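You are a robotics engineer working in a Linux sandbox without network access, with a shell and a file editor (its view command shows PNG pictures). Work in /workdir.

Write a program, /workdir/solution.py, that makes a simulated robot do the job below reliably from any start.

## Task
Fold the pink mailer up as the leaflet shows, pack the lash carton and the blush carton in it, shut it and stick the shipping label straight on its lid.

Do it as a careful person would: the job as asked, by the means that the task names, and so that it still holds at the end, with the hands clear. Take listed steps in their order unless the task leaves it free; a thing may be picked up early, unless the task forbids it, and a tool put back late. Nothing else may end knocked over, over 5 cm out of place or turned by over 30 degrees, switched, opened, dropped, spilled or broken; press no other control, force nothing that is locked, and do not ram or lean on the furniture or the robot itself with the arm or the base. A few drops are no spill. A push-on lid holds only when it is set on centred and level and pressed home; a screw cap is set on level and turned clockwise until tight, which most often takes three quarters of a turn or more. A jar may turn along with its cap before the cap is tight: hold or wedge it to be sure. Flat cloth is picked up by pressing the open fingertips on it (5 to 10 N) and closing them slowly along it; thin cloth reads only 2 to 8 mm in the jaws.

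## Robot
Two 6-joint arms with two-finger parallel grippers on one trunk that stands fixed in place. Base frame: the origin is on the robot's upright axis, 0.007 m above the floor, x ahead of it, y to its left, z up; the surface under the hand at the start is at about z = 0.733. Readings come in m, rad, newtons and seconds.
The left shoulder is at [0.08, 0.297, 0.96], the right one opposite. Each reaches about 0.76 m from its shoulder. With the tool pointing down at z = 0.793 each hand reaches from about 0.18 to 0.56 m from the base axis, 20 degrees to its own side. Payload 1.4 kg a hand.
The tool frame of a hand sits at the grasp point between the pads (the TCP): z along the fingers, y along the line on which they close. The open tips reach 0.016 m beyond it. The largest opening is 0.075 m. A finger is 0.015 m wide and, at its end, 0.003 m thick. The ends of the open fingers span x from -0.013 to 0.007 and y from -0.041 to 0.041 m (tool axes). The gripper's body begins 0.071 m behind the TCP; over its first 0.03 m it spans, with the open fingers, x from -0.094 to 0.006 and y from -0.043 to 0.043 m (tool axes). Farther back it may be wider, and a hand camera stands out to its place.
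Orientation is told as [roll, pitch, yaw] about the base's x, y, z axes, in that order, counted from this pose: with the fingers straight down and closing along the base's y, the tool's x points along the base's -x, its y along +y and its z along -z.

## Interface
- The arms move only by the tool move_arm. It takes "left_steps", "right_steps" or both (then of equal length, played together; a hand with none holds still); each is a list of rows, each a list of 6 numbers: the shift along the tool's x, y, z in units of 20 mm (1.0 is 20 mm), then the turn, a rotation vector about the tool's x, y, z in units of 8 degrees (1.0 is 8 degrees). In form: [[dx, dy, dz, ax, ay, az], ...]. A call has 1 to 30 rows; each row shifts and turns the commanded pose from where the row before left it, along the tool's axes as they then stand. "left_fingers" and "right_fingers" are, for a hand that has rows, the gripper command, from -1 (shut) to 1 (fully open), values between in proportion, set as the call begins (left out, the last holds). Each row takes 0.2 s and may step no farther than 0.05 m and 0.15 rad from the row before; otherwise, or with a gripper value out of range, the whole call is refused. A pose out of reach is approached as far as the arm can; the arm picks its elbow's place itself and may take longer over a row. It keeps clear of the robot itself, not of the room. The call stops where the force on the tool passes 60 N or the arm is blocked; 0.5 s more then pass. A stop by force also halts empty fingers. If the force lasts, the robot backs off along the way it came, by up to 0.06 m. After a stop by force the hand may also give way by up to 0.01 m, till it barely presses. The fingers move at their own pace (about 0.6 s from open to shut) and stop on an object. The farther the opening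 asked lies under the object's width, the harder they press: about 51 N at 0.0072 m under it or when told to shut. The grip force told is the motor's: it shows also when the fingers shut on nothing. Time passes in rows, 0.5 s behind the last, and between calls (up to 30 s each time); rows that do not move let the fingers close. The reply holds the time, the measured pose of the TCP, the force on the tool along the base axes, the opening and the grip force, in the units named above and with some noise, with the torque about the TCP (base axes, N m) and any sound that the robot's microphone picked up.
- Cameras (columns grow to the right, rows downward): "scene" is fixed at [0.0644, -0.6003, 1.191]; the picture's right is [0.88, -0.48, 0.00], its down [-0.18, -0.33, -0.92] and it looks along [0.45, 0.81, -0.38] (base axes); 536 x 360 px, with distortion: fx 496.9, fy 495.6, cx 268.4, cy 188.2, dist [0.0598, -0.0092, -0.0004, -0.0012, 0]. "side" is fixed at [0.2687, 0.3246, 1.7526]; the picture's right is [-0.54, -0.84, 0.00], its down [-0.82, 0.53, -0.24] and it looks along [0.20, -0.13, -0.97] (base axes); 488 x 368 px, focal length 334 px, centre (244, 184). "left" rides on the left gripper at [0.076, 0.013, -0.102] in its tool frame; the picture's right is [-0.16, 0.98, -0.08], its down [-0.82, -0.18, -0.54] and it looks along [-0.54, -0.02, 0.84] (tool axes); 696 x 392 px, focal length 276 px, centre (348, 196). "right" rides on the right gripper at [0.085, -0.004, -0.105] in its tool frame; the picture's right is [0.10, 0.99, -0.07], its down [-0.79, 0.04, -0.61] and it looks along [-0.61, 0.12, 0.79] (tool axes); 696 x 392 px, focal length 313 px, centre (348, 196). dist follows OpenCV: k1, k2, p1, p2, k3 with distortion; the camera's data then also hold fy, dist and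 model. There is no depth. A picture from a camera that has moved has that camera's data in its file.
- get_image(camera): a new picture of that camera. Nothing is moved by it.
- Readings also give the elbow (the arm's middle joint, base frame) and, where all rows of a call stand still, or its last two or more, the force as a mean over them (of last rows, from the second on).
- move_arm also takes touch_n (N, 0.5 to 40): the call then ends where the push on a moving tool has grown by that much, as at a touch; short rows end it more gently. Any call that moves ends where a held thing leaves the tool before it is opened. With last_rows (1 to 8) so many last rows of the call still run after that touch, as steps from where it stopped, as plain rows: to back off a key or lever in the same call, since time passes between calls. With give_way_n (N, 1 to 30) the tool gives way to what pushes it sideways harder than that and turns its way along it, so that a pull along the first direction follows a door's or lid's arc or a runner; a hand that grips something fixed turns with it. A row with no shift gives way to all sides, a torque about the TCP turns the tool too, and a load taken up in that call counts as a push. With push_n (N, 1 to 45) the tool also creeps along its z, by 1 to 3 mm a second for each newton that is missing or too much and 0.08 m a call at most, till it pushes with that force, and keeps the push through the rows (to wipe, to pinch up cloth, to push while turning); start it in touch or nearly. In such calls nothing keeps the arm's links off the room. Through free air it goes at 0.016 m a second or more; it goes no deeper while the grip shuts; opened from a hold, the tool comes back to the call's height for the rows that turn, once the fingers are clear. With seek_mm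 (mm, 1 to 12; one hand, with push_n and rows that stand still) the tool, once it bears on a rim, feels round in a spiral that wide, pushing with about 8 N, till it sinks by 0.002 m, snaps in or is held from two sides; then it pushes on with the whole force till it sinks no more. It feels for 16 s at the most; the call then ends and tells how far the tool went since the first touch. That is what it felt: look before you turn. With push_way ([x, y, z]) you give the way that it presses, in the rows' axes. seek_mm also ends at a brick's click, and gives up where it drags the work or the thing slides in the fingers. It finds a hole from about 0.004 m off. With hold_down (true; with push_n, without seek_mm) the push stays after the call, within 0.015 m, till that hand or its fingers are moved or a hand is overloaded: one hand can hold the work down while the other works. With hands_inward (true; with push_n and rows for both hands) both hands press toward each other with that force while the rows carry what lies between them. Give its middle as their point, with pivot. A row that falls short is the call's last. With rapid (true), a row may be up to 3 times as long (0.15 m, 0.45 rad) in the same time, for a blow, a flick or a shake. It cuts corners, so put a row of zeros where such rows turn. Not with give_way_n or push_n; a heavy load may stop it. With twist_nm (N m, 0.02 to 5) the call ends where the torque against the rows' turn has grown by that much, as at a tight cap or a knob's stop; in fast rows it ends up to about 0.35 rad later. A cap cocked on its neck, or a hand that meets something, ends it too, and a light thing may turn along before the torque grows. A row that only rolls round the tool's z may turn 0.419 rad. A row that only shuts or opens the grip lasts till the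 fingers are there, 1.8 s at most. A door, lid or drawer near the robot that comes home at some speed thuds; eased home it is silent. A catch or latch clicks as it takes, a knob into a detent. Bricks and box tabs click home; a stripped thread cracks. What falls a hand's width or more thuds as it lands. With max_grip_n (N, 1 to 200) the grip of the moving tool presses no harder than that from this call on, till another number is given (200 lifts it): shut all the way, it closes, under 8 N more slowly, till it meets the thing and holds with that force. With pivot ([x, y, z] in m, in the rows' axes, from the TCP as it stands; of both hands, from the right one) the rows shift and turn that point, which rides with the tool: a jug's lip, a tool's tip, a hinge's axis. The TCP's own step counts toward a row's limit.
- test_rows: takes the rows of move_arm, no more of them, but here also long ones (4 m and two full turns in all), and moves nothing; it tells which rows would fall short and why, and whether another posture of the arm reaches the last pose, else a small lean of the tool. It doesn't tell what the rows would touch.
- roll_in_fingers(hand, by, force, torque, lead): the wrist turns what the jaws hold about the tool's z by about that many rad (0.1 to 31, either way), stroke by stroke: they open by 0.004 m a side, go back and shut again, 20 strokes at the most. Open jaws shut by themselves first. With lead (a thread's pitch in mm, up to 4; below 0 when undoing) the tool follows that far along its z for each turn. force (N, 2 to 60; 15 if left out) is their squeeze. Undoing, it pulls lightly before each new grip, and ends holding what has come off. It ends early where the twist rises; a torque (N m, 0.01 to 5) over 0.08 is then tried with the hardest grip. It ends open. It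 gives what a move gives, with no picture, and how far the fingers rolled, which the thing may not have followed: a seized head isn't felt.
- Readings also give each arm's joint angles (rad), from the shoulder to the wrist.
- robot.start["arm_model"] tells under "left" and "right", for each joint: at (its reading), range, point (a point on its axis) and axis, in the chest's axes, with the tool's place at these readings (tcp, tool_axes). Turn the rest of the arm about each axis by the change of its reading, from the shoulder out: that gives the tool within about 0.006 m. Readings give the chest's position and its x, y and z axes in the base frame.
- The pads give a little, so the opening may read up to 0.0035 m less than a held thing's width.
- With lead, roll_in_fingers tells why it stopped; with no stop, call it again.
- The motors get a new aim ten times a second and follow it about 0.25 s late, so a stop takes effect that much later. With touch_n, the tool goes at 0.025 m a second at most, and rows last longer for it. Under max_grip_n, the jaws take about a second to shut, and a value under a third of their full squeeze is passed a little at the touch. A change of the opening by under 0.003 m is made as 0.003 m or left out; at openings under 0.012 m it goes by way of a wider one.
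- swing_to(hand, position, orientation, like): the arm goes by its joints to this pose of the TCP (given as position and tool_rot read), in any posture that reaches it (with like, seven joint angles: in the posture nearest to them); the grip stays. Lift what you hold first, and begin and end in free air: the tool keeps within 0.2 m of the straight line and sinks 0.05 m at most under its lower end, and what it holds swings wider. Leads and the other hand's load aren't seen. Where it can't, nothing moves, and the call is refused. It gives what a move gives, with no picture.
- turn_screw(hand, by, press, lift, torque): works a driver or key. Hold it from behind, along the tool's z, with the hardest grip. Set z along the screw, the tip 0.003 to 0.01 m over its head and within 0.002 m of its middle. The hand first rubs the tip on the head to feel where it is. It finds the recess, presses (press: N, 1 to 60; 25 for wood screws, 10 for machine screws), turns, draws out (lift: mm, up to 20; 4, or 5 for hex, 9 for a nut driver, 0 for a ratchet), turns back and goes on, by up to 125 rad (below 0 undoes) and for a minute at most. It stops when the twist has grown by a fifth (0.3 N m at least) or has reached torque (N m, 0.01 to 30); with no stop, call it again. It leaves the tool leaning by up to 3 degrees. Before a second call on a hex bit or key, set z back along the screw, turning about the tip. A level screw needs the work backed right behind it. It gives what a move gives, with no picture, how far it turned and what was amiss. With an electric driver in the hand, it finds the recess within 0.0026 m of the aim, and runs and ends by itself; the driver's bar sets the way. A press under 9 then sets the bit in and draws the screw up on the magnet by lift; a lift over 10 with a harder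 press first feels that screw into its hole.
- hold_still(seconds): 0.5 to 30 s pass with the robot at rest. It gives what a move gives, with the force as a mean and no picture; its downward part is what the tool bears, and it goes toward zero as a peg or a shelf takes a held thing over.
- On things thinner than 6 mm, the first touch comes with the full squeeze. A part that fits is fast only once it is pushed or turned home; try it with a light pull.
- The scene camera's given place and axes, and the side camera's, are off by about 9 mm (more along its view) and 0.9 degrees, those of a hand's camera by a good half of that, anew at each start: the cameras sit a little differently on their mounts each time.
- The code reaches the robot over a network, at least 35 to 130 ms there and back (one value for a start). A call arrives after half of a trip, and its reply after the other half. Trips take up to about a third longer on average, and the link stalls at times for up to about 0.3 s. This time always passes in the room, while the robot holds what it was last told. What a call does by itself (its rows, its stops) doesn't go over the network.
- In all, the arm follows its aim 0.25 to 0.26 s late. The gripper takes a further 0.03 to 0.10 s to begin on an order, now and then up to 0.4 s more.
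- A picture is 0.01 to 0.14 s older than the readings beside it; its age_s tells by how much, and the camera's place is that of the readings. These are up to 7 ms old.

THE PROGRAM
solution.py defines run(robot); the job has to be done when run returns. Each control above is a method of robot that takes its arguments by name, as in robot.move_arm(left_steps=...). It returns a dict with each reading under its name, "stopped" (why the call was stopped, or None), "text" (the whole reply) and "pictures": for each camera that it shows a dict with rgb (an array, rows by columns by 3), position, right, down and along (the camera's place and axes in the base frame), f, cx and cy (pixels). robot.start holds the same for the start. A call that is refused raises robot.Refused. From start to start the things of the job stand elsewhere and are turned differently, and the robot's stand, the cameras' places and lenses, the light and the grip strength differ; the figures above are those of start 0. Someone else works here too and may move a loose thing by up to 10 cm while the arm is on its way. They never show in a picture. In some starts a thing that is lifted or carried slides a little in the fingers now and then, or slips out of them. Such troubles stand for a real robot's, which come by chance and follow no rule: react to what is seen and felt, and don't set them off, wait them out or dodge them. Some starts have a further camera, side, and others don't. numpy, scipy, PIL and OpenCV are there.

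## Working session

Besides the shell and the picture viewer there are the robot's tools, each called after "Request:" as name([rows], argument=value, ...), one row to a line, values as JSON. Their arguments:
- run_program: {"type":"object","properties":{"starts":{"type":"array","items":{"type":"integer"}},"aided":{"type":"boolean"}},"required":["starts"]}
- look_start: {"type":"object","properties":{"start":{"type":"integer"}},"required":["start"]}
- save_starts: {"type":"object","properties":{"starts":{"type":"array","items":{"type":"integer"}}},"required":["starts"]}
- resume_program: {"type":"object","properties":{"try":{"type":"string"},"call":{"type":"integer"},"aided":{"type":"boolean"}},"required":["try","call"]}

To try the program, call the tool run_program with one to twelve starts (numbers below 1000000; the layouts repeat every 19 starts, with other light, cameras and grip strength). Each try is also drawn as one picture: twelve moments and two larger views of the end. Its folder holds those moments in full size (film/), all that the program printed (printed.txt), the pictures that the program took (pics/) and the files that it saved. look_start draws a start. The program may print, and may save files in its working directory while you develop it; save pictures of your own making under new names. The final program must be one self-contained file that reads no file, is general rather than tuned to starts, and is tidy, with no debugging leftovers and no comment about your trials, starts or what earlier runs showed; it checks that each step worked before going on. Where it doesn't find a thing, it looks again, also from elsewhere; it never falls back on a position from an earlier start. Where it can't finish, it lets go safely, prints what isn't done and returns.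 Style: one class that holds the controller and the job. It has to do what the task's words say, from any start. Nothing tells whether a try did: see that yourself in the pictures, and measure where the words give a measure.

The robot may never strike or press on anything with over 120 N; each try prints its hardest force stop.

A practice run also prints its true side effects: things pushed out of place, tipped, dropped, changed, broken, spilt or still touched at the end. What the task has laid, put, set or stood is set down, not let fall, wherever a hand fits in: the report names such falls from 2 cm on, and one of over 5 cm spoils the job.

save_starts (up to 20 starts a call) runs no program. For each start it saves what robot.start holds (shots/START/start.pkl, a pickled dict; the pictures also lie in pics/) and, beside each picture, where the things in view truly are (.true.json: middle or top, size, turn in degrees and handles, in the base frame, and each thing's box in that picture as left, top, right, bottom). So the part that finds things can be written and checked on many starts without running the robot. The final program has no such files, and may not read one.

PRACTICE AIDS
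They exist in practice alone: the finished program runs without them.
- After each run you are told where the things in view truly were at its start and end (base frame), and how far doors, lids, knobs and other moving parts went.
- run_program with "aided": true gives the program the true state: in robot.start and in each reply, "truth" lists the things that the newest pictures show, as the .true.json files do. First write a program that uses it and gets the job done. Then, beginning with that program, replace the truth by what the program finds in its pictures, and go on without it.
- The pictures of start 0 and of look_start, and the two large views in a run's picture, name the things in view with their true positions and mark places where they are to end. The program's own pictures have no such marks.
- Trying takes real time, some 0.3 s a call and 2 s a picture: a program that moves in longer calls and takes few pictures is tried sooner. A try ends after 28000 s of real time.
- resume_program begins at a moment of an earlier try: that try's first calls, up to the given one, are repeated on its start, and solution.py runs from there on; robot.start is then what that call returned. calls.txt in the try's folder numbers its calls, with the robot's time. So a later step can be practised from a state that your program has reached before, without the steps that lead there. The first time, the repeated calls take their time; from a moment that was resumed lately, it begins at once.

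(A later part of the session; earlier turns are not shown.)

```bash
cd /workdir && cat tk.py && cat sw3.py && cat t105.py
```

```text
def cur(self): self.tuck_in()
def horn(self,y,z,pitch,push=(0,0,0),x=20,w=60,side=.6):
    return self.near("left", (x, y, z), slant(pitch, 90) + [side, 0, 0], (-1, 0, 0), push, (0, -w/2, 0))
def A(self):
    def fork(lid, up=0, press=0):
        place = carry(self.panel("lid", lid=lid), (-O('fx',66), 229 - 27 / np.sin(lid * DEG), 0)) + [0, -19, up]
        return self.near("right", place, slant(O('fl',52), 0), (-1, 0, 0), (O('fpx',0)*press, -O('fy',.4) * press * np.cos(lid * DEG), -press))
    self.go("right", [self.behind(y=84), self.behind(-70, 80, 135), fork(50, 45)], 34, speed=200)
    self.settle("right", within=2)
    deep=horn(self,O('hy',-49),O('hz',46),O('hp',27),(0,O('hpy',0),-O('hd',0)))
    self.move(right=[fork(54, 3), fork(60, 0, 3)], left=[self.goal['left'],deep],speed=60)
    for press in (O('p0',6), O('p0',6)+O('dp',4), O('p0',6)+2*O('dp',4)):
        self.go("right", [fork(O('l1',70), 0, press)] * 2, speed=60)
        if self.tip("right")[2, 3] < fork(63, 6)[0][2, 3]:
            break
    status(self, f"in{press:.0f}", *SIDE); snap(self, "L f", 1.2)
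    p2,dx=O('p2',27),O('dx',0)
    if O('turn',0):
        self.move(speed=60,left=[horn(self,-57.5+19*np.sin(p2*DEG),63-19*np.cos(p2*DEG),p2,(0,0,-O('td',0)))],right=[fork(O('l2',72), 0, O('pr2',5))]); status(self,'turn',*SIDE); snap(self, "L", 1.2)
    self.move(speed=O('sp',60), left=[horn(self,O('y2',-55), 66, p2,x=20+dx), horn(self,O('y3',-66), O('z3',105), p2,x=20+dx)], right=[fork(O('l2',72), 0, O('pr2',5))]); status(self, "out", *SIDE); snap(self, "L f", 1.2)
    self.move(speed=100, left=[self.shifted("left", (-60, -20, 20))], right=[fork(85, 0, 6)])
    self.go("right", [fork(85), fork(85), fork(85, 40)], 50); status(self, "shut", *SIDE)
def hook2(self):
    def bend(lid, tuck, pitch, force):
        edge = carry(self.panel("tuck", lid=lid, tuck=tuck), (0, 286, 0))
        push = force * unit([0, 56.5, 57] - edge)
        self.move(speed=60, left=[self.horn(edge[1] - 5.5, edge[2] - 18, pitch, push)], right=[self.behind(push=0.9 * push[1])])
        return -self.lag("left") @ self.box[:3, 1]
    lid, tuck = self.angles["lid"], self.angles["tuck"]
    _, y, z = carry(self.panel("tuck"), (0, 286, 0))
    self.move(fingers={"left": 60, "right": 46}, speed=200,
              left=[self.horn(y - 24, z + 25, 0)] * 2 + [self.horn(y - 22, z - 18, -8)],
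              right=[self.behind(-130, 74, 120), self.behind(-30, 74, 50), self.behind()])
    self.settle(*SIDE)
    force = 0
    for *step, more in ((lid, tuck + 12, -8, 1.2), (lid / 2 + 21, 78, -6, 0.8), (41, 98, -2, 0.5), (43, 112, 4, 0.3), (50, 112, 10, 0), (58, 112, 18, 0)):
        force = np.clip(force + more + 0.08 * bend(*step, force + more), 0, 4.5)
    self.force=force
MailerJob.hook_tuck=hook2
def B(self):
    def fork(lid, up=0, press=0):
        place = carry(self.panel("lid", lid=lid), (-O('fx',66), 229 - 27 / np.sin(lid * DEG), 0)) + [0, -19, up]
        return self.near("right", place, slant(O('fl',52), 0), (-1, 0, 0), (O('fpx',0)*press, -O('fy',.4) * press * np.cos(lid * DEG), -press))
    hz,hp,f=O('hz',42),O('hp',24),self.force
    hy=-57.5+(63-hz)*np.tan(hp*DEG)
    self.move(speed=60,left=[self.horn(hy+O('gap',4), hz, hp, (0,f,-O('hd',1.5)))] * 2, right=[self.behind(push=.9*f)]); status(self, "deep", *SIDE)
    self.move(left=[self.horn(hy, hz, hp)], right=[self.behind()]); status(self, "hooked", *SIDE); snap(self, "L", 1.5)
    self.go("right", [self.behind(y=84), self.behind(-70, 80, 135), fork(50, 45)], 34, speed=200)
    self.settle("right", within=2)
    self.go('right',[fork(54, 3), fork(60, 0, 3)],speed=60)
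    for press in (O('p0',5), O('p0',5)+O('dp',3), O('p0',5)+2*O('dp',3)):
        self.move(right=[fork(O('l1',68), 0, press)] * 2, left=[self.horn(hy,hz,hp,(0,O('hpy',0)*press,0))], speed=60)
        if self.tip("right")[2, 3] < fork(O('lok',63), 6)[0][2, 3]:
            break
    status(self, f"in{press:.0f}", *SIDE); snap(self, "L", 1.5)
    p2=O('p2',48)
    self.move(speed=60,left=[self.horn(O('y1',-47),O('z1',52),p2)],right=[fork(O('l2',72), 0, O('pr2',5))]); status(self,'turn',*SIDE); snap(self, "L", 1.5)
    self.move(speed=O('sp',60), left=[self.horn(O('y2',-58), 66, p2), self.horn(O('y3',-80), O('z3',95), p2)], right=[fork(O('l3',72), 0, O('pr3',5))]); status(self, "out", *SIDE); snap(self, "L", 1.5)
    self.move(speed=100, left=[self.shifted("left", (-60, -20, 20))], right=[fork(85, 0, 6)])
    self.go("right", [fork(85), fork(85), fork(85, 40)], 50); status(self, "shut", *SIDE)
def C(self):
    r=O('fr',65)
    def top(lid, up=0, press=0):
        place = carry(self.panel("lid", lid=lid), (-O('fx',40), 119.4+r, 0)) + [0, 0, up]
        return self.near("right", place, slant(O('fl',45), O('fh',0)), (-1, 0, 0), (0, -np.clip((O('l0',78)-lid)/O('ld',36),-.3,.5)*press, -press))
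    hz,hp,f=O('hz',40),O('hp',24),self.force
    hy=-57.5+(63-hz)*np.tan(hp*DEG)
    self.move(speed=60,left=[self.horn(hy+O('gap',4), hz, hp, (0,f,-O('hd',1.5)))] * 2, right=[self.behind(push=.9*f)]); status(self, "deep", *SIDE)
    self.move(left=[self.horn(hy, hz, hp)], right=[self.behind()]); snap(self, "L", 1.5)
    self.go("right", [self.behind(y=84), self.behind(-70, 80, 135), top(55, 35)], O('fw',0), speed=200)
    self.go('right',[top(58, 3), top(62, 0, 6)],speed=60)
    press=O('p0',16)
    self.move(right=[top(O('l1',70), 0, press)] * 2, left=[self.horn(hy,hz,hp,(0,O('hpy',.25)*press,0))], speed=60)
    status(self, f"in", *SIDE); snap(self, "L f", 1.5)
    p2=O('p2',48); b=O('hpy2',.25)
    self.move(speed=60,left=[self.horn(O('y1',-47),O('z1',52),p2,(0,b*O('pr2',6),0))],right=[top(O('l2',74), 0, O('pr2',6))]); status(self,'turn',*SIDE); snap(self, "L", 1.5)
    self.move(speed=O('sp',60), left=[self.horn(O('y2',-58), 66, p2), self.horn(O('y3',-80), O('z3',95), p2)], right=[top(O('l3',78), 0, O('pr3',8))]); status(self, "out", *SIDE); snap(self, "L", 1.5)
    self.move(speed=100, left=[self.shifted("left", (-60, -20, 20))], right=[top(85, 0, 8)])
    self.go("right", [top(85), top(85, 40)]); status(self, "shut", *SIDE)
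"""sw3.py design [N=24] [v=1] k=v,k=v ... : tuck_in designs (tk.py) from cached 'hooked' states"""
import sys,io,re,os,pickle,contextlib,numpy as np,multiprocessing as mp
import rep
S=rep.S
exec(open('/workdir/tk.py').read(),S.__dict__)
def case(i):
    r=np.random.default_rng(1000+i); muf=r.uniform(.6,1.15)
    c=dict(n=9,nokeep=1,fails=1,seed=i,noise=.8,err=2.5,muf=round(muf,2),mu=round(max(muf,r.uniform(.9,1.6)),2),muc=round(r.uniform(.4,.8),2),mut=round(r.uniform(.25,.9),2),crease=round(r.uniform(.6,1.25),2))
    if i%4==3: c.update(muf=round(r.uniform(.35,.6),2),mu=round(r.uniform(.6,.9),2),mut=round(r.uniform(.2,.5),2),muc=round(r.uniform(.3,.5),2))
    return c
class Stop(BaseException): pass
def prepared(i,c,tag):
    f=f'/tmp/hk_{tag}_{i}.pkl'
    if not os.path.exists(f):
        old=S.MailerJob.tuck_in
        def stop(j):
            d={k:v for k,v in j.__dict__.items() if k!='robot'}; pickle.dump((j.robot.rep.state(),d),open(f,'wb')); raise Stop
        S.MailerJob.tuck_in=stop
        try: rep.trial('tuck',**c)
        except Stop: pass
        finally: S.MailerJob.tuck_in=old
    r=rep.Rep(**c); R=S.Rec(r); j=S.MailerJob(R); R.job=j; R.rep=r; R.opt=S.OPT=c; b,d=pickle.load(open(f,'rb')); r.load(b); j.__dict__.update(d); R.upd(r.reply()); r.lift=0
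    return r,j
def one(a):
    i,name,o=a; c={**case(i),**o}; b=io.StringIO(); err=''
    if not o.get('pic'): S.snap=lambda *a,**k:0
    with contextlib.redirect_stdout(b):
        R,j=prepared(i,c,int(o.get('hk',0))); F0=R.frame('floor')
        try: getattr(S,name)(j)
        except RuntimeError as e: err=str(e)
    if R.film: rep.sheet(R.film,'/workdir/v/rep.png')
    d=S.invert(F0)@R.frame('floor'); A=dict(zip(R.names,R.d.qpos[R.q]/S.DEG))
    return i,c,b.getvalue()+err,R.lift,np.linalg.norm(d[:2,3]),abs(S.yaw_of(d))/S.DEG,A['lid']>68 and A['lid']+A['tuck']>171 and not err,err
if __name__=='__main__':
    P=lambda L:{a.split('=')[0]:float(a.split('=')[1]) for a in L if '=' in a}
    g=P([a for a in sys.argv[2:] if ',' not in a]); N=int(g.pop('N',32)); V=g.pop('v',0); i0=int(g.pop('i0',0))
    for var in [a for a in sys.argv[2:] if ',' in a] or ['']:
        o={**g,**P(var.split(','))}; out=[]
        with mp.Pool(2,maxtasksperchild=8) as p:
            for i,c,t,lift,xy,yaw,ok,err in p.imap(one,[(i,sys.argv[1],o) for i in range(i0,i0+N)]):
                st=' '.join(f'{m[1]} {m[2]},{m[3]}' for m in re.finditer(r'\] (\w+) .* l=(-?\d+).*tf=(\d+)',t))
                out.append((ok,lift,xy,yaw,max([0]+[int(x) for x in re.findall(r'(?:GHOST|GUARD):(\d+)',t)]),'BENT' in t))
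                if V>2: print(t)
                if V>1 or V and(not ok or lift>8): print(i,'OK ' if ok else 'BAD',f'lift{lift:.0f}',*(c[k] for k in('muf','mu','muc','mut','crease')),st[:130],err)
        X=np.array(out,float); L=X[:,1]
        print(f'{var:28} ok {X[:,0].sum():.0f}/{N} lift>5:{(L>5).sum()} >15:{(L>15).sum()} mean {L.mean():.1f} | shift {X[:,2].mean():.0f} max {X[:,2].max():.0f} yaw {X[:,3].mean():.1f} max {X[:,3].max():.0f} ghost {X[:,4].mean():.0f} max {X[:,4].max():.0f} bent {X[:,5].sum():.0f}',flush=True)
import sys,re,numpy as np,multiprocessing as mp
from sw3 import *
g=dict(hk=1,hpy=0,hpy2=0,p2=52,y2=-59,y3=-85,fx=42,fr=62,p0=17,fh=-10,l0=76,ld=30,l3=82,pr3=10)
with mp.Pool(2) as p:
  for i,c,t,lift,xy,yaw,ok,err in p.imap(one,[(i,'C',g) for i in range(12)]):
    print(i,*(c[k] for k in('muf','mu','muc','mut','crease')))
    for l in t.split('\n'):
        if re.search(r'\] (in|turn|out)',l): print('   ',re.sub(r' F\[[^]]*\]| w[\d.]+| (?!l=|tf=|fw=)\w+=\d+|\[\d+ [\d.]+\]|\|.*','',l))
```

```bash
cd /workdir && cat dev/devlib.py | head -120; cat sw2.py
```

```text
FAILS=5

# ======================= development only =======================
import pickle, time, os, sys, traceback
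np.set_printoptions(precision=1,suppress=True,linewidth=220)
_f=None; _p=print
def dprint(*a,**k):
    global _f
    if not os.path.basename(os.getcwd())[:3].isdigit(): return _p(*a,**k)
    if _f is None: _f=open('out.txt','w')
    _p(*a,**k,file=_f,flush=True)
class Rec:
    def __init__(s,robot):
        s.rep=None; s.opt={}; s.r=robot; s.start=robot.start; s.Refused=robot.Refused; s.log=[('start',{},robot.start,None)]; s.job=None; s.n=0; s.T={}; s.upd(robot.start)
    def upd(s,r):
        s.fresh={t['name']:t for t in r.get('truth') or []}; s.T.update(s.fresh)
    def __getattr__(s,name):
        def f(**k):
            r=getattr(s.r,name)(**k); s.n+=1; s.upd(r); q=dict(r); q['n']=s.n
            if q.get('pictures') and not s.rep: q['pictures']={c:{**p,'rgb':cv2.imencode('.png',p['rgb'])[1]} for c,p in q['pictures'].items()}
            s.log.append((name,k,q,pickle.dumps({a:getattr(s.job,a,None) for a in('aim','goal','box','angles','trim','load','held','rolled','cartons','label','way_back','adrift')}) if s.job else None))
            e=[l for l in r['text'].split('\n') if l and not l.startswith(('left_','right_','chest','time','taken','stops so')) and 'joints allow' not in l]
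            if e and name!='test_rows': dprint('   !',s.n,r.get('time'),e)
            return r
        return f
    def save(s): pickle.dump(s.log,open('log.pkl','wb'))
TRUE_NAME={k:'pink mailer '+{'front':'front wall','back':'back wall','tuck':'tuck flap'}.get(k,k).replace('outer','outer wall').replace('inner','inner wall').replace('top','wall top').replace('wing','lid wing') for k in PANELS if k!='floor'}
def true_angles(T): return {k:T[n]['now'] for k,n in TRUE_NAME.items() if n in T}
BENT={}
def bent(j,h,g):
    a=np.linalg.norm(to_rotvec(g[:3,:3]))/DEG
    if a>2: BENT[h[0]]=max(BENT.get(h[0],0),round(a))
def snap(j,*a,**k):
    if j.robot.rep: j.robot.rep.snap(*a,**k)
def short(n): return ''.join(w[0] for w in n.split()[2:])
def true_box(T):
    m=T['pink mailer']; y=m['yaw']*DEG
    for n in('outer wall',):
        a,b=T.get('pink mailer right '+n),T.get('pink mailer left '+n)
        if a and b and 'pivot' in a: d=np.array(a['pivot'])-b['pivot']; y=np.arctan2(d[1],d[0])
    return level_pose(*(np.array(m['centre'])*1e3-[0,0,1.35]),y)
def status(j,tag='',*hands):
    R=j.robot; s=f'[{R.n} {j.reading["time"]}] {tag}'
    if not R.rep and len(hands)==2 and str(tag).startswith(('bend 98','hooked','in1','in2','turn','out','shut')) and tag!='turned' and j.angles['lid']<80: R.get_image(camera='left'); R.get_image(camera='scene')
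    for h in hands: s+=f' {h[0]}{(j.box[:3,:3].T@(j.tip(h)-j.goal[h][0])[:3,3]).round()+0} F{(j.box[:3,:3].T@np.array(j.reading[h+"_wrist_force"])).round()} w{j.opening(h):.1f}'
    if 'pink mailer' in R.fresh and j.box is not None:
        d=invert(j.box)@getattr(j,'gauge',BASE)@true_box(R.fresh); s+=f' box{d[:3,3].round()} {yaw_of(d)/DEG:.0f}'+(f' tilt{R.fresh["pink mailer"]["tilt"]}' if R.fresh["pink mailer"]["tilt"] else '')
    s+=' '+' '.join(f"{short(n)}={t['now']:.0f}" for n,t in sorted(R.fresh.items()) if 'now' in t and abs(t['now'])>2.5)
    if BENT: s+=f' BENT{BENT}'; BENT.clear()
    if R.rep: s+=' | '+' '.join(f'{k}:{f:.0f}'.replace(' ','_') for k,f in R.rep.touch.items() if f>.3); R.rep.touch={}
    dprint(s.replace('.  ',' ').replace('. ',' ').replace('.]',']').replace('  ',' '))
def keep(j,tag):
    d={k:v for k,v in j.__dict__.items() if k not in('robot',)}; d['reading']={k:v for k,v in d['reading'].items() if k!='pictures'}
    if j.robot.rep: return j.robot.opt.get('nokeep') or pickle.dump((j.robot.rep.state(),d),open(f'/workdir/st/{tag}.pkl','wb'))
    pickle.dump((j.robot.n,tag,d),open(f'state_{j.robot.n}_{tag}.pkl','wb')); dprint('== state',j.robot.n,tag)
def make_job(robot):
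    """fresh job, or the kept state that matches a resumed moment"""
    import glob
    R=Rec(robot)
    if robot.start.get('time',1)==0: j=MailerJob(R); R.job=j; return j,None
    st=robot.start; late=st['text'].startswith('taken')
    if late: st=robot.hold_still(seconds=.5)
    for f in sorted(glob.glob('/workdir/runs/*/state_*.pkl'),reverse=True):
        n,tag,d=pickle.load(open(f,'rb')); r=d['reading']
        if f.split('/')[-2].split('_')[1]==os.getcwd().split('_')[-1] and abs(r['time']-st['time'])<.25+3*late and all(np.abs(np.array(r[k])-st[k]).max()<.003 for k in('left_position','right_position')):
            j=MailerJob.__new__(MailerJob); j.__dict__.update(d); upgrade(j); j.robot=R; j.reading=st; R.job=j; R.n=n; dprint('resumed',f); return j,tag
    raise Exception('no state '+str({k:v for k,v in st.items() if k in ('time','left_position','right_position')}))
def rpy(r,p,y): return Rotation.from_euler('xyz',[r,p,y],degrees=True).as_matrix()@DOWN
def run(robot):
    j,tag=make_job(robot)
    try: experiment(j,tag)
    except Exception: dprint(' <'.join(f'{f.name}:{f.lineno}' for f in traceback.extract_tb(sys.exc_info()[2])[:0:-1]),repr(sys.exc_info()[1])[:150])
    finally: j.robot.save()
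def replay(run):
    """job (from the run's or its parent's kept state) and its views"""
    import glob
    L=pickle.load(open(run+'/log.pkl','rb')); fs=sorted(glob.glob(run+'/state_*.pkl'),key=lambda f:int(f.split('state_')[1].split('_')[0]))
    first=open(run+'/out.txt').readline()
    if first.startswith('resumed'): fs=[first.split()[1]]
    j=MailerJob.__new__(MailerJob); j.__dict__.update(pickle.load(open(fs[0],'rb'))[2]); V=[]; T={}
    for name,k,r,st in L:
        if 'left_position' in r: j.reading=r
        if st: j.__dict__.update(pickle.loads(st))
        fresh={t['name']:t for t in r.get('truth') or []}; T={**T,**fresh}
        if name=='get_image':
            c=k['camera']; v=dict(r['pictures'][c],name=c,n=r['n'],T=T,fresh=fresh,reading=j.reading,box=j.box,angles=getattr(j,'angles',None)); v['rgb']=cv2.imdecode(v['rgb'],1)
            if c in SIDE: v.update(joints=j.read_joints(c),eye=j.tool(c)@j.mount[c])
            else: v['eye']=j.fixed_eye[c]
            V.append(v)
    return j,V,L
def dirn(lean,az): return np.array([np.sin(lean*DEG)*np.cos(az*DEG),np.sin(lean*DEG)*np.sin(az*DEG),-np.cos(lean*DEG)])
def upgrade(j):
    j.__dict__.setdefault('adrift',set()); j.__dict__.setdefault('clicked',False); j.__dict__.setdefault('held',j.box)
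    if not hasattr(j,'load'): j.load={h:SLACK for h in SIDE}; j.goal={h:(g[0],SLACK) for h,g in j.goal.items()}
def contacts(j):
    import mujoco
    r=j.robot.rep; f=np.zeros(6); o=[]
    for i in range(r.d.ncon):
        mujoco.mj_contactForce(r.m,r.d,i,f); a,b=sorted(r.gn[x] for x in r.d.contact.geom[i])
        if f[0]>.2 and (a[1]!='.' or 1): o.append(f'{a}/{b}{carry(invert(j.box),r.d.contact.pos[i]*1e3).round()}{j.box[:3,:3].T@r.d.contact.frame[i].reshape(3,3).T@f[:3]}')
    dprint('      ',*o)
OPT={}
def O(k,v): return OPT.get(k,v)
def moments(j):
    r=j.robot.rep; d=r.d; m=r.m
    dprint({k:(round(d.qfrc_passive[m.jnt_dofadr[r.j[i]]],2),round(d.qpos[r.q[i]]/DEG),round(r.peak[i]/DEG)) for i,k in enumerate(r.names) if k in('back','lid','front','left wing')})
    for i,h in enumerate(SIDE): dprint(h,j.read_joints(h)/DEG,np.round(d.actuator_force[8*i:8*i+6]*10),j.trim[h]/DEG)
def gauge(j):
    if not hasattr(j,'gauge'): j.gauge=j.box@invert(true_box(j.robot.T))
    return j.gauge
def seen(j,doubt,names):
    R=j.robot; nm=lambda k:''.join(w[0] for w in k.split())
    if 'pink mailer' not in R.T: return dprint(f'[{R.n} {j.reading["time"]}] seen {100*doubt:.0f}% {j.box[:2,3].round()} {yaw_of(j.box)/DEG+90:.0f}',*[f'{nm(k)}={j.angles[k]:.0f}' for k in names])
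    A=true_angles(R.T); gauge(j); R.fresh=R.T
    status(j,f'seen {100*doubt:.0f}% '+' '.join(f'{nm(k)}{j.angles[k]-A.get(k,0):+.0f}' for k in names if abs(j.angles[k]-A.get(k,0))>3.5))
def troubled(j):
    dprint('TROUBLE',' <'.join(f'{f.name}:{f.lineno}' for f in traceback.extract_tb(sys.exc_info()[2])[:0:-1] if f.name not in('require','send','move')),str(sys.exc_info()[1])[:150])
    j.robot.fails=j.robot.__dict__.get('fails',0)+1
    if j.robot.fails>=O('fails',FAILS): raise Exception('too many')
def true_pose(j,n):
"""sw2.py [N=24] [v=1] k=v ... : random sweep of the lid stage in my model (first attempt only)"""
import sys,io,re,contextlib,numpy as np,multiprocessing as mp
import rep
S=rep.S
from sw3case import case
def case0(i):
    r=np.random.default_rng(1000+i); muf=r.uniform(.6,1.15)
    return dict(n=9,nokeep=1,fails=1,seed=i,noise=.8,err=2.5,muf=round(muf,2),mu=round(max(muf,r.uniform(.9,1.6)),2),muc=round(r.uniform(.4,.8),2),mut=round(r.uniform(.25,.9),2),crease=round(r.uniform(.6,1.25),2))
def one(a):
    i,o=a; c={**case(i),**o}; b=io.StringIO()
    with contextlib.redirect_stdout(b):
        try: R,j=rep.trial('tuck',**c)
        except SystemExit: return i,c,b.getvalue(),-1,0,0
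    F=R.frame('floor'); return i,c,b.getvalue(),R.lift,F[:2,3],S.yaw_of(F)/S.DEG
if __name__=='__main__':
    o={a.split('=')[0]:float(a.split('=')[1]) for a in sys.argv[1:]}; N=int(o.pop('N',24)); V=o.pop('v',0); i0=int(o.pop('i0',0)); out=[]
    with mp.Pool(2,maxtasksperchild=4) as p:
        for i,c,t,lift,xy,yaw in p.imap(one,[(i,o) for i in range(i0,i0+N)]):
            ok='DONE' in t and 'TROUBLE' not in t
            st=' '.join(f'{m[1]} {m[2]},{m[3]}' for m in re.finditer(r'\] (hooked|in..|turn|out|shut) .* l=(-?\d+).*tf=(\d+)',t))
            out.append((ok,lift,xy,yaw,'GHOST' in t or 'GUARD' in t))
            if V>1 or V and(not ok or lift>5): print(i,'OK ' if ok else 'BAD',f'lift{lift:.0f}',*(f'{k}={c[k]}' for k in('muf','mu','muc','mut','crease')),st[:110])
    L=np.array([x[1] for x in out]); P=np.array([x[2] for x in out if x[0]]); Y=np.array([x[3] for x in out if x[0]])
    print(sys.argv[1:],'ok',sum(x[0] for x in out),'/',N,'lift>5:',(L>5).sum(),'>15:',(L>15).sum(),'mean',L.mean().round(1),'xy',P.mean(0).round(),P.std(0).round(),'yaw sd',Y.std().round(1),'ghost',sum(x[4] for x in out))
```

```bash
cd /workdir && cat > t110.py <<'E'
import sys,glob,pickle,re,numpy as np
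import solution as S
for run in sum((sorted(glob.glob('runs/'+a+'*')) for a in sys.argv[1:]),[]):
    t=open(run+'/out.txt').read()
    m=re.search(r'\[(\d+) [\d.]+\] hooked',t); e=re.search(r'\[(\d+) [\d.]+\] shut',t)
    if not m or not e: continue
    a,b=int(m[1]),int(e[1]); print('--',run)
    L=pickle.load(open(run+'/log.pkl','rb')); f=sorted(glob.glob(run+'/state_*tuck.pkl'))
    j=S.MailerJob.__new__(S.MailerJob); j.__dict__.update(pickle.load(open(f[0],'rb'))[2])
    for name,k,r,st in L:
        if not a-2<=r.get('n',0)<=b-3 or name!='move_arm': continue
        j.reading=r; j.__dict__.update(pickle.loads(st)); T={t['name']:t for t in r.get('truth') or []}; A=S.true_angles(T)
        I=S.invert(j.box); R=I@j.tip('right'); Lf=I@j.tip('left'); w=j.opening('left')/2; y=Lf[:3,1]*np.sign(Lf[1,1])
        p=R[:3,3]; th=np.arctan2(56.5-p[1],p[2]-64)/S.DEG
        F=lambda h:(j.box[:3,:3].T@np.array(r[h+'_wrist_force'])).round()
        s=f"{r['n']} R{p.round()} th{th:.0f} r{np.hypot(56.5-p[1],p[2]-64):.0f} F{F('right')} horn{(Lf[:3,3]+w*y).round()} low{(Lf[:3,3]-w*y).round()} F{F('left')} l={A.get('lid',0):.0f} tf={A.get('tuck',0):.0f}"
        print(re.sub(r'\[ +','[',re.sub(r'\.? +',' ',s)).replace('.]',']'))
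E
python3 t110.py 138
```

```text
-- runs/138_start1027
539 R[14 64 30] th-167 r35 F[2 -3 2] horn[18 -47 51] low[19 -103 32] F[-3 -3 1] l=52 tf=117
540 R[14 66 31] th-165 r34 F[1 1 -0] horn[17 -45 35] low[16 -100 12] F[0 -1 2] l=60 tf=116
541 R[13 66 32] th-163 r34 F[2 -4 1] horn[19 -45 37] low[18 -101 13] F[0 -0 -0] l=60 tf=116
544 R[42 5 135] th36 r88 F[0 -1 -1] horn[18 -45 37] low[18 -100 13] F[1 0 0] l=60 tf=115
545 R[43 -5 100] th60 r71 F[-0 4 7] horn[18 -46 36] low[18 -101 12] F[1 1 -2] l=67 tf=115
546 R[47 -4 79] th76 r63 F[-3 2 14] horn[17 -50 33] low[17 -106 11] F[2 1 -1] l=89 tf=102
549 R[46 -13 79] th78 r71 F[-2 5 5] horn[16 -57 53] low[16 -95 6] F[-4 -9 9] l=87 tf=124
552 R[49 -8 72] th83 r65 F[-0 -1 9] horn[22 -82 92] low[21 -119 45] F[1 1 -2] l=92 tf=88
-- runs/138_start1032
552 R[12 65 31] th-165 r34 F[-1 4 0] horn[21 -44 53] low[22 -101 33] F[-2 -4 2] l=51 tf=118
553 R[11 66 31] th-164 r35 F[-0 3 -1] horn[20 -44 37] low[19 -100 13] F[-0 -1 2] l=60 tf=116
554 R[12 65 32] th-164 r33 F[1 -5 1] horn[21 -45 38] low[21 -100 13] F[-0 -0 1] l=60 tf=116
557 R[42 6 132] th37 r85 F[-2 7 -0] horn[21 -45 38] low[21 -100 13] F[1 1 -0] l=59 tf=115
558 R[44 2 98] th58 r65 F[-0 8 8] horn[20 -46 37] low[20 -101 13] F[-1 -1 -0] l=67 tf=115
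559 R[46 2 80] th74 r57 F[-1 3 15] horn[19 -51 33] low[19 -107 11] F[1 -2 1] l=88 tf=102
562 R[44 -10 77] th79 r67 F[-1 1 7] horn[19 -59 51] low[19 -97 5] F[-13 -17 22] l=87 tf=123
565 R[44 -9 77] th79 r67 F[0 -2 11] horn[24 -82 93] low[24 -119 45] F[1 2 -3] l=89 tf=124
-- runs/138_start1035
522 R[12 65 34] th-165 r32 F[0 -1 -2] horn[18 -45 52] low[19 -102 33] F[2 1 -0] l=51 tf=114
523 R[11 67 34] th-161 r32 F[0 3 -1] horn[17 -42 40] low[18 -97 16] F[-0 -0 2] l=58 tf=115
524 R[12 67 34] th-160 r32 F[-1 2 -1] horn[20 -44 41] low[21 -99 16] F[1 0 -0] l=58 tf=114
527 R[40 9 136] th34 r86 F[-1 6 0] horn[20 -43 41] low[21 -98 16] F[1 -0 1] l=57 tf=112
528 R[41 -2 102] th57 r69 F[0 6 8] horn[19 -45 39] low[19 -101 15] F[1 0 -0] l=63 tf=113
529 R[46 -10 80] th76 r68 F[-1 4 14] horn[18 -49 36] low[18 -105 13] F[0 -1 -0] l=85 tf=108
532 R[47 -18 81] th77 r76 F[-1 5 5] horn[17 -62 53] low[16 -100 7] F[-7 -14 16] l=83 tf=119
535 R[32 -28 83] th78 r87 F[-2 -2 11] horn[8 -85 71] low[6 -124 26] F[3 6 -8] l=92 tf=110
-- runs/138_start1036
526 R[12 64 30] th-167 r35 F[-0 4 -1] horn[19 -47 53] low[20 -104 34] F[-2 -2 2] l=52 tf=116
527 R[12 65 31] th-166 r34 F[1 -0 -0] horn[17 -45 36] low[16 -100 13] F[-1 -1 2] l=62 tf=116
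528 R[13 66 32] th-163 r34 F[1 -8 1] horn[19 -47 37] low[19 -101 14] F[0 1 1] l=61 tf=114
531 R[43 6 134] th36 r86 F[-2 5 0] horn[20 -46 38] low[20 -101 14] F[-0 1 -0] l=61 tf=114
532 R[43 -3 97] th61 r68 F[-2 6 7] horn[20 -47 37] low[19 -102 14] F[1 1 -0] l=66 tf=114
533 R[47 -11 78] th78 r69 F[1 3 16] horn[17 -52 34] low[17 -107 11] F[-1 -1 1] l=85 tf=107
536 R[45 -24 80] th79 r82 F[-0 2 6] horn[15 -66 52] low[14 -104 6] F[-12 -23 28] l=82 tf=122
539 R[35 -21 79] th79 r79 F[-0 -3 12] horn[10 -89 70] low[7 -129 25] F[2 4 -8] l=89 tf=112
-- runs/138_start1039
485 R[12 66 32] th-164 r33 F[-0 3 -0] horn[23 -46 56] low[23 -103 36] F[-1 -1 3] l=50 tf=113
486 R[12 66 33] th-162 r33 F[2 -2 -0] horn[21 -42 41] low[21 -97 17] F[0 -1 3] l=59 tf=115
487 R[12 67 32] th-163 r34 F[-2 8 -2] horn[23 -44 41] low[23 -99 17] F[-1 -0 0] l=59 tf=114
490 R[43 7 133] th35 r85 F[4 -6 -1] horn[22 -43 41] low[22 -98 17] F[-0 1 -1] l=58 tf=113
491 R[46 -4 95] th63 r68 F[3 -2 5] horn[21 -45 39] low[21 -100 15] F[0 1 -1] l=69 tf=114
492 R[51 -8 73] th82 r66 F[-2 8 14] horn[19 -51 35] low[19 -107 12] F[-0 1 -1] l=91 tf=103
495 R[49 -17 75] th81 r75 F[1 -5 3] horn[17 -60 53] low[17 -98 6] F[-6 -14 15] l=88 tf=122
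498 R[51 -16 74] th82 r74 F[-1 -0 11] horn[22 -83 94] low[22 -120 47] F[1 1 -4] l=89 tf=127
-- runs/138_start1040
534 R[13 65 31] th-166 r34 F[-0 5 -0] horn[20 -46 51] low[19 -103 32] F[-1 -2 3] l=49 tf=118
535 R[12 65 31] th-166 r34 F[1 -1 1] horn[17 -45 36] low[16 -100 13] F[0 -1 1] l=58 tf=118
536 R[12 64 30] th-167 r35 F[0 -4 0] horn[20 -47 37] low[19 -103 13] F[1 1 0] l=58 tf=116
539 R[43 5 130] th38 r83 F[-2 5 0] horn[19 -47 37] low[19 -102 13] F[1 1 -0] l=58 tf=115
540 R[43 3 98] th58 r63 F[1 6 9] horn[19 -47 36] low[19 -103 12] F[1 -1 -0] l=66 tf=115
541 R[44 5 89] th64 r57 F[0 -1 19] horn[18 -50 35] low[18 -106 11] F[0 -0 1] l=80 tf=108
544 R[45 4 77] th76 r54 F[-3 5 25] horn[18 -53 33] low[18 -108 10] F[-1 -1 2] l=92 tf=99
547 R[43 -9 79] th77 r67 F[-2 6 7] horn[16 -64 51] low[16 -103 5] F[-12 -21 25] l=86 tf=119
550 R[28 -23 86] th75 r82 F[-2 -4 12] horn[8 -87 70] low[6 -126 25] F[3 7 -9] l=89 tf=110
```

```bash
cd /workdir && cat >> tk.py <<'E'
def D(self):
    r=O('fr',62)
    def top(lid, up=0, press=0):
        place = carry(self.panel("lid", lid=lid), (-O('fx',42), 119.4+r, 0)) + [0, 0, up]
        return self.near("right", place, slant(45, -10), (-1, 0, 0), (O('fpx',0)*press, np.clip((lid-76)/30,-.5,.3)*press, -press))
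    hz,hp,f=O('hz',40),O('hp',24),self.force
    hy=-57.5+(63-hz)*np.tan(hp*DEG)
    self.move(speed=60,left=[self.horn(hy+O('gap',4), hz, hp, (0,f,-O('hd',1.5)))] * 2, right=[self.behind(push=.9*f)]); status(self, "deep", *SIDE)
    w=O('w',60); w0=w if O('early',0) else 60
    self.move(fingers={'left':w0},left=[horn(self,hy, hz, hp,w=w0)], right=[self.behind()]); snap(self, "L", 1.5)
    self.go("right", [self.behind(y=84), self.behind(-70, 80, 135), top(55, 35)], 0, speed=200)
    self.go('right',[top(58, 3), top(62, 0, 6)],speed=60)
    R=self.robot.rep
    for step in range(1,12):
        self.go('right',[top(62+2*step, 0, 6+2*step)], speed=60)
        if R.d.qpos[R.q[R.names.index('lid')]]/DEG>O('lok',73): break
    status(self, f"in{step}", *SIDE); snap(self, "L f", 1.5)
    p2=O('p2',48); b=O('hpy2',0)
    hold=lambda more,less:top(62+2*step+more, 0, 6+2*step-less)
    if O('turn',1):
        self.move(speed=60,fingers={'left':w},left=[horn(self,O('y1',-47),O('z1',52),p2,(0,b,0),w=w)],right=[hold(O('m2',0),O('ls2',0))]); status(self,'turn',*SIDE); snap(self, "L", 1.5)
    self.move(speed=O('sp',60),fingers={'left':w}, left=[horn(self,O('y2',-59), O('z2',66), p2,(0,O('hpy3',0),0),w=w), horn(self,O('y3',-85), O('z3',95), p2,w=w)], right=[hold(O('m3',0),O('ls3',0))]); status(self, "out", *SIDE); snap(self, "L", 1.5)
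    self.move(speed=100, left=[self.shifted("left", (-60, -20, 20))], right=[top(85, 0, 8)])
    self.go("right", [top(85), top(85, 40)]); status(self, "shut", *SIDE)
E
time python3 sw3.py D hk=1 N=24 lok=73,p2=52,w=60 lok=73,p2=52,w=40 lok=84,p2=52,w=60 lok=73,p2=24,turn=0,y2=-56,y3=-70 lok=73,p2=40,turn=0,y2=-56,y3=-78
```

```text
lok=73,p2=52,w=60            ok 24/24 lift>5:0 >15:0 mean 0.2 | shift 19 max 35 yaw 3.5 max 8 ghost 0 max 0 bent 0
lok=73,p2=52,w=40            ok 24/24 lift>5:0 >15:0 mean 0.3 | shift 19 max 34 yaw 3.3 max 8 ghost 0 max 0 bent 0
lok=84,p2=52,w=60            ok 24/24 lift>5:0 >15:0 mean 0.4 | shift 20 max 49 yaw 3.0 max 8 ghost 0 max 0 bent 0
lok=73,p2=24,turn=0,y2=-56,y3=-70 ok 24/24 lift>5:19 >15:12 mean 24.2 | shift 45 max 99 yaw 6.5 max 29 ghost 0 max 0 bent 0
lok=73,p2=40,turn=0,y2=-56,y3=-78 ok 24/24 lift>5:7 >15:4 mean 6.4 | shift 32 max 74 yaw 1.8 max 8 ghost 0 max 0 bent 0
real	2m56.199s
user	5m38.784s
sys	0m0.652s
```

```bash
cd /workdir && cat > t105.py <<'E'
import sys,re,numpy as np,multiprocessing as mp
from sw3 import *
g=dict(hk=1,p2=52,w=40); g.update({a.split('=')[0]:float(a.split('=')[1]) for a in sys.argv[2:]})
with mp.Pool(2) as p:
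  for i,c,t,lift,xy,yaw,ok,err in p.imap(one,[(i,sys.argv[1],g) for i in range(int(g.get('N',6)))]):
    print(i,*(c[k] for k in('muf','mu','muc','mut','crease')))
    for l in t.split('\n'):
        if re.search(r'\] (in|turn|out|shut)',l): print('   ',re.sub(r' F\[[^]]*\]| w[\d.]+| (?!l=|tf=|fw=)\w+=\d+|\[\d+ [\d.]+\]','',l)[:210])
E
python3 t105.py D
```

```text
0 0.89 1.32 0.59 0.38 0.94
     in7 l[1 1 0] r[-1 3 8] box[-1 1 -0] -1 fw=87 l=76 tf=110 | L.pad>front:14 R.tip>back:2 L.fing>tuck:6 R.tip>lid:23 L.tip>tuck:6 L.fin>tuck:8
     turn l[ 1 4 -3] r[ 0 -1 -5] box[-3 -4 -0] 0 fw=86 l=87 tf=130 | L.pad>front:14 R.tip>lid:23 L.tip>tuck:6 L.fin>tuck:8 L.fing>tuck:4
     out l[ -9 -9 -30] r[ -8 -35 -6] box[-12 -42 -0] 2 fw=87 l=87 tf=113 | L.pad>front:11 R.tip>lid:24 L.tip>tuck:9 L.fing>tuck:6
     shut l[2 1 0] r[-2 -1 -4] box[ -9 -27 0] 4 fw=90 l=93 tf=87 | L.pad>front:6 R.tip>lid:50 L.tip>tuck:20
1 0.94 0.94 0.48 0.81 0.65
     in6 l[ 1 1 -1] r[1 2 7] box[-1 -0 -0] -1 fw=87 l=74 tf=111 | FEED:0 L.pad>front:11 L.fing>tuck:4 R.tip>lid:20 L.tip>tuck:5 L.fin>tuck:7
     turn l[ 1 6 -3] r[ 2 -1 -7] box[-2 -3 -0] 0 fw=86 l=85 tf=131 | L.pad>front:14 R.tip>lid:27 L.fin>tuck:12 L.tip>tuck:4
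     out l[2 3 0] r[ 4 -5 -14] box[-3 -8 -0] 1 fw=90 l=92 tf=88 | L.pad>front:27 R.tip>lid:28 L.tip>tuck:10 L.fin>tuck:3 L.fing>tuck:13
     shut l[2 1 0] r[ 1 0 -3] box[-3 -8 0] 1 fw=90 l=92 tf=87 | R.tip>lid:16
2 0.81 1.15 0.7 0.5 0.82
     in1 l[1 6 3] r[ 1 -3 -2] box[-0 6 0] -0 fw=89 l=73 tf=113 | FEED:4 L.pad>front:11 R.fing>back:0 L.fing>tuck:5 R.fin>right_outer:0 R.tip>lid:18 L.tip>tuck:4 L.fin>tuck:7
     turn l[ 1 3 -1] r[ -1 -13 -7] box[-2 -3 0] 1 fw=88 l=78 tf=124 | L.pad>front:10 R.tip>lid:12 L.tip>tuck:6 L.fin>tuck:3
     out l[ 2 2 -1] r[ 3 -31 -22] box[ 2 -20 0] 1 fw=89 l=92 tf=87 | L.pad>front:7 R.tip>lid:21 L.tip>tuck:13
     shut l[2 1 0] r[-1 -1 -4] box[ -0 -15 0] 3 fw=90 l=93 tf=87 | R.tip>lid:11
3 0.53 0.7 0.49 0.38 1.09
     in1 l[2 7 5] r[-2 -5 -6] box[-3 3 0] -2 fw=88 l=74 tf=113 | L.pad>front:9 R.tip>back:2 L.fin>tuck:5 R.tip>lid:15 L.fing>tuck:6 L.tip>tuck:10
     turn l[3 2 1] r[ -1 -16 -8] box[-2 -7 0] 0 fw=88 l=76 tf=124 | L.pad>front:8 R.tip>lid:7 L.tip>tuck:7 L.fin>tuck:1
     out l[2 2 0] r[ 4 -30 -21] box[ 2 -18 0] -1 fw=89 l=87 tf=92 | L.pad>front:6 R.tip>lid:7 L.tip>tuck:9
     shut l[2 1 0] r[-1 -2 -4] box[-0 -9 0] 0 fw=90 l=92 tf=87 | R.tip>lid:10
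4 0.6 0.99 0.46 0.5 1.0
     in6 l[ 1 0 -1] r[-1 2 8] box[ 0 -0 -0] -2 fw=87 l=73 tf=111 | R.tip>back:2 L.fin>tuck:10 L.pad>front:12 R.tip>lid:20 L.fing>tuck:6 L.tip>tuck:2
     turn l[ 2 4 -3] r[-1 -4 -7] box[-1 -5 -0] -1 fw=86 l=85 tf=130 | L.pad>front:16 R.tip>lid:18 L.tip>tuck:6 L.fin>tuck:9
     out l[ 2 2 -1] r[ 1 -20 -15] box[ -3 -20 -0] 0 fw=90 l=92 tf=88 | L.pad>front:19 R.tip>lid:23 L.tip>tuck:15 L.fin>tuck:5
     shut l[ 2 1 -1] r[-2 -2 -3] box[ -3 -20 0] 1 fw=90 l=92 tf=88 | R.tip>lid:15
5 0.65 1.55 0.51 0.67 1.14
     in6 l[ 1 -2 -2] r[-2 0 6] box[ 0 1 -0] -1 fw=87 l=75 tf=109 | R.tip>back:1 L.fin>tuck:10 L.pad>front:13 R.tip>lid:20 L.fing>tuck:8 L.tip>tuck:5
     turn l[ 1 3 -5] r[-2 -4 -8] box[-1 -2 0] 0 fw=86 l=87 tf=129 | L.pad>front:18 R.tip>lid:18 L.tip>tuck:8 L.fin>tuck:8 L.pad>tuck:5 L.fing>tuck:3
     out l[ 1 2 -1] r[ -3 -30 -15] box[ -8 -32 -0] 4 fw=90 l=92 tf=88 | L.pad>front:16 R.tip>lid:35 L.tip>tuck:21 L.fing>tuck:6
     shut l[2 1 0] r[-1 -5 -6] box[ -8 -32 0] 4 fw=90 l=92 tf=87 | R.tip>lid:16
```

```bash
cd /workdir && python3 - <<'E'
t=open('tk.py').read()
a,b=t.split('def D(self):')
b=b.replace("def top(lid, up=0, press=0):","def top(lid, up=0, press=0, fy=None):").replace("np.clip((lid-76)/30,-.5,.3)*press, -press","np.clip((lid-76)/30,-.5,.3)*press if fy is None else fy, -press")
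b=b.replace("hold(O('m2',0),O('ls2',0))","top(O('l2',74),0,O('pr2',6),O('fy2',0))").replace("hold(O('m3',0),O('ls3',0))","top(O('l3',76),0,O('pr3',7),O('fy3',0))")
open('tk.py','w').write(a+'def D(self):'+b)
E
time python3 sw3.py D hk=1 N=24 p2=52 w=40 lok=73,l3=76 l3=82,pr3=10,fy3=2 l3=76,pr3=7,fy3=2 l3=72,l2=70,pr3=7,fy3=2 l3=76,pr3=7,fy3=2,p2=60,y1=-44,z1=56,y2=-60,z2=66,y3=-90,z3=90,w=30 l3=76,pr3=7,fy3=2,y1=-44,z1=54 l3=76,pr3=7,fy3=2,y1=-44,z1=54,lok=84
```

```text
lok=73,l3=76                 ok 24/24 lift>5:0 >15:0 mean 0.3 | shift 13 max 22 yaw 2.5 max 7 ghost 0 max 0 bent 0
l3=82,pr3=10,fy3=2           ok 24/24 lift>5:0 >15:0 mean 0.4 | shift 11 max 20 yaw 2.4 max 7 ghost 0 max 0 bent 0
l3=76,pr3=7,fy3=2            ok 24/24 lift>5:0 >15:0 mean 0.3 | shift 9 max 16 yaw 2.0 max 5 ghost 0 max 0 bent 0
l3=72,l2=70,pr3=7,fy3=2      ok 24/24 lift>5:0 >15:0 mean 0.4 | shift 8 max 13 yaw 1.9 max 6 ghost 0 max 0 bent 0
l3=76,pr3=7,fy3=2,p2=60,y1=-44,z1=56,y2=-60,z2=66,y3=-90,z3=90,w=30 ok 20/24 lift>5:19 >15:3 mean 10.3 | shift 39 max 72 yaw 5.5 max 22 ghost 0 max 0 bent 0
l3=76,pr3=7,fy3=2,y1=-44,z1=54 ok 24/24 lift>5:0 >15:0 mean 0.2 | shift 8 max 14 yaw 1.9 max 6 ghost 0 max 0 bent 0
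l3=76,pr3=7,fy3=2,y1=-44,z1=54,lok=84 ok 24/24 lift>5:0 >15:0 mean 1.1 | shift 8 max 20 yaw 1.5 max 4 ghost 0 max 0 bent 0
real	3m56.066s
user	7m43.296s
sys	0m0.877s
```

```bash
cd /workdir && python3 - <<'E'
from ed import sub
sub('f_lid','''    def horn(self, y, z, pitch, push=(0, 0, 0)):
        """The path point at which the back of a left finger, with the jaws 60 mm open, faces the tuck flap."""
        return self.near("left", (20, y, z), slant(pitch, 90) + [0.6, 0, 0], (-1, 0, 0), push, (0, -30, 0))
''','''    def horn(self, y, z, pitch, push=(0, 0, 0), width=60):
        """The path point at which the back of a left finger, with the jaws open, faces the tuck flap."""
        return self.near("left", (20, y, z), slant(pitch, 90) + [0.6, 0, 0], (-1, 0, 0), push, (0, -width / 2, 0))
''')
t=open('src/f_lid.py').read()
a=t.index('    def tuck_in(self):'); b=t.index('    def on_top(')
t=t[:a]+'''    def tuck_in(self):
        """Pushes the lid down with the right fingertips, while the left finger serves as a shoehorn.

        That finger slides out flat as soon as the flap is in, for a lid that is nearly shut would clamp it.
        """
        def point(lid, up=0, press=0, draw=0):
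            place = carry(self.panel("lid", lid=lid), (-42, 181, 0)) + [0, 0, up]
            return self.near("right", place, slant(45, -10), (-1, 0, 0), (0, -draw, -press))

        self.go("right", [self.behind(y=84), self.behind(-70, 80, 135), point(55, 35)], 0, speed=200); status(self, "above", *SIDE)
        self.go("right", [point(58, 3)], speed=60)
        for lid in range(62, 82, 2):
            press = lid - 56
            self.go("right", [point(lid, 0, press, press * (76 - lid) / 30)], speed=60)
            if self.place_of("right")[2] < 95:
                break
        status(self, f"in1{press}", *SIDE); snap(self, "L f", 1.2)
        flat = partial(self.horn, pitch=52, width=40)
        self.move(fingers={"left": 40}, speed=60, left=[flat(-44, 55)], right=[point(70, 0, 6)]); status(self, "turn", *SIDE)
        self.move(speed=60, left=[flat(-58, 67), flat(-85, 95)], right=[point(72, 0, 7, -2)]); status(self, "out", *SIDE)
        self.move(left=[self.shifted("left", (-60, -10, 30)), self.stand_by("left")], right=[point(85, 0, 8)])
        self.go("right", [point(85), point(85, 40)]); status(self, "shut", *SIDE)

'''+t[b:]
open('src/f_lid.py','w').write(t)
E
cat strip.py; grep -n "def stand_by" -A12 src/*.py; ./b.sh 99; time python3 sw2.py v=1 N=32
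```

```text
import re,sys,glob
t=''.join(open(f).read() for f in sorted(glob.glob((sys.argv[1] if len(sys.argv)>1 else 'src')+'/*.py')))
D=r'(status|snap|seen|dprint|cartons|troubled|bent)\('
t=re.sub(r'(?m)^ *'+D+r'.*\n','',t)
t=re.sub(r'(?m); *'+D+r'.*$','',t)
sys.stdout.write(t)
src/c_track.py:94:    def stand_by(self, hand):
src/c_track.py-95-        """A path point beside the mailer from which the hand's camera sees all of it."""
src/c_track.py-96-        side = SIDE[hand]
src/c_track.py-97-        x, y = np.clip(self.box[0, 3] - 10, 380, 440), np.clip(self.box[1, 3], -100, 200) + 200 * side
src/c_track.py-98-        return spot(BASE, (x, y, self.table + 150), aimed(slant(20, -65 * side), slant(90, 150 * side)))
src/c_track.py-99-
src/c_track.py-100-    def locate(self, hands, expected=()):
src/c_track.py-101-        """Lets hands stand by and measures the mailer's pose and some creases, given with their expected angles.
src/c_track.py-102-
src/c_track.py-103-        Where that doesn't explain the pictures, it searches widely and for all creases.
src/c_track.py-104-        """
src/c_track.py-105-        self.travel(0, {hand: self.stand_by(hand) for hand in hands})
src/c_track.py-106-        self.angles.update(expected)
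0 BAD lift3 muf=0.89 mu=1.32 muc=0.59 mut=0.38 crease=0.94 hooked 57,113 in18 68,114 turn 67,123 out 61,69 shut 49,52
1 BAD lift13 muf=0.94 mu=0.94 muc=0.48 mut=0.81 crease=0.65 hooked 62,114 in16 66,114 turn 65,120 out 81,38 shut 54,51
12 BAD lift2 muf=0.77 mu=1.45 muc=0.5 mut=0.81 crease=0.92 hooked 54,114 in18 66,114 turn 69,125 out 58,71 shut 49,56
29 BAD lift1 muf=1.06 mu=1.48 muc=0.42 mut=0.37 crease=0.84 hooked 59,114 in18 66,114 turn 65,120 out 70,46 shut 53,50
['v=1', 'N=32'] ok 28 / 32 lift>5: 1 >15: 0 mean 1.4 xy [440.  35.] [5. 3.] yaw sd 1.7 ghost 0
real	1m33.321s
user	2m59.683s
sys	0m0.512s
```

```bash
cd /workdir && python3 - <<'E'
t=open('tk.py').read()
a,b=t.split('def D(self):')
b=b.replace("+ [0, 0, up]","+ [0, 0, up-O('off',0)]").replace("if R.d.qpos[R.q[R.names.index('lid')]]/DEG>O('lok',73): break","if self.place_of('right')[2]+O('off',0)<O('zok',91): break")
open('tk.py','w').write(a+'def D(self):'+b)
E
(time python3 sw3.py D hk=1 N=32 p2=52 w=40 y1=-44 z1=55 y2=-58 z2=67 fy3=2 l2=73 l3=75 pr3=8 off=0,zok=91 off=5,zok=91 off=10,zok=91 off=-3,zok=91 off=15,zok=91 off=0,zok=91,l3=78,pr3=9 off=10,zok=91,l3=78,pr3=9) 2>&1
```

```text
off=0,zok=91                 ok 32/32 lift>5:0 >15:0 mean 0.3 | shift 8 max 14 yaw 1.7 max 5 ghost 0 max 3 bent 0
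off=5,zok=91                 ok 32/32 lift>5:0 >15:0 mean 0.3 | shift 8 max 16 yaw 1.6 max 6 ghost 0 max 3 bent 0
off=10,zok=91                ok 32/32 lift>5:0 >15:0 mean 0.3 | shift 8 max 21 yaw 1.5 max 5 ghost 0 max 2 bent 0
off=-3,zok=91                ok 32/32 lift>5:0 >15:0 mean 0.5 | shift 7 max 13 yaw 1.9 max 6 ghost 0 max 0 bent 0
off=15,zok=91                ok 32/32 lift>5:0 >15:0 mean 0.4 | shift 9 max 22 yaw 1.4 max 4 ghost 0 max 2 bent 0
off=0,zok=91,l3=78,pr3=9     ok 32/32 lift>5:0 >15:0 mean 0.4 | shift 9 max 16 yaw 1.8 max 6 ghost 0 max 3 bent 0
off=10,zok=91,l3=78,pr3=9    ok 32/32 lift>5:0 >15:0 mean 0.3 | shift 10 max 25 yaw 1.6 max 7 ghost 0 max 2 bent 0

real	5m18.211s
user	10m20.636s
sys	0m0.971s
```

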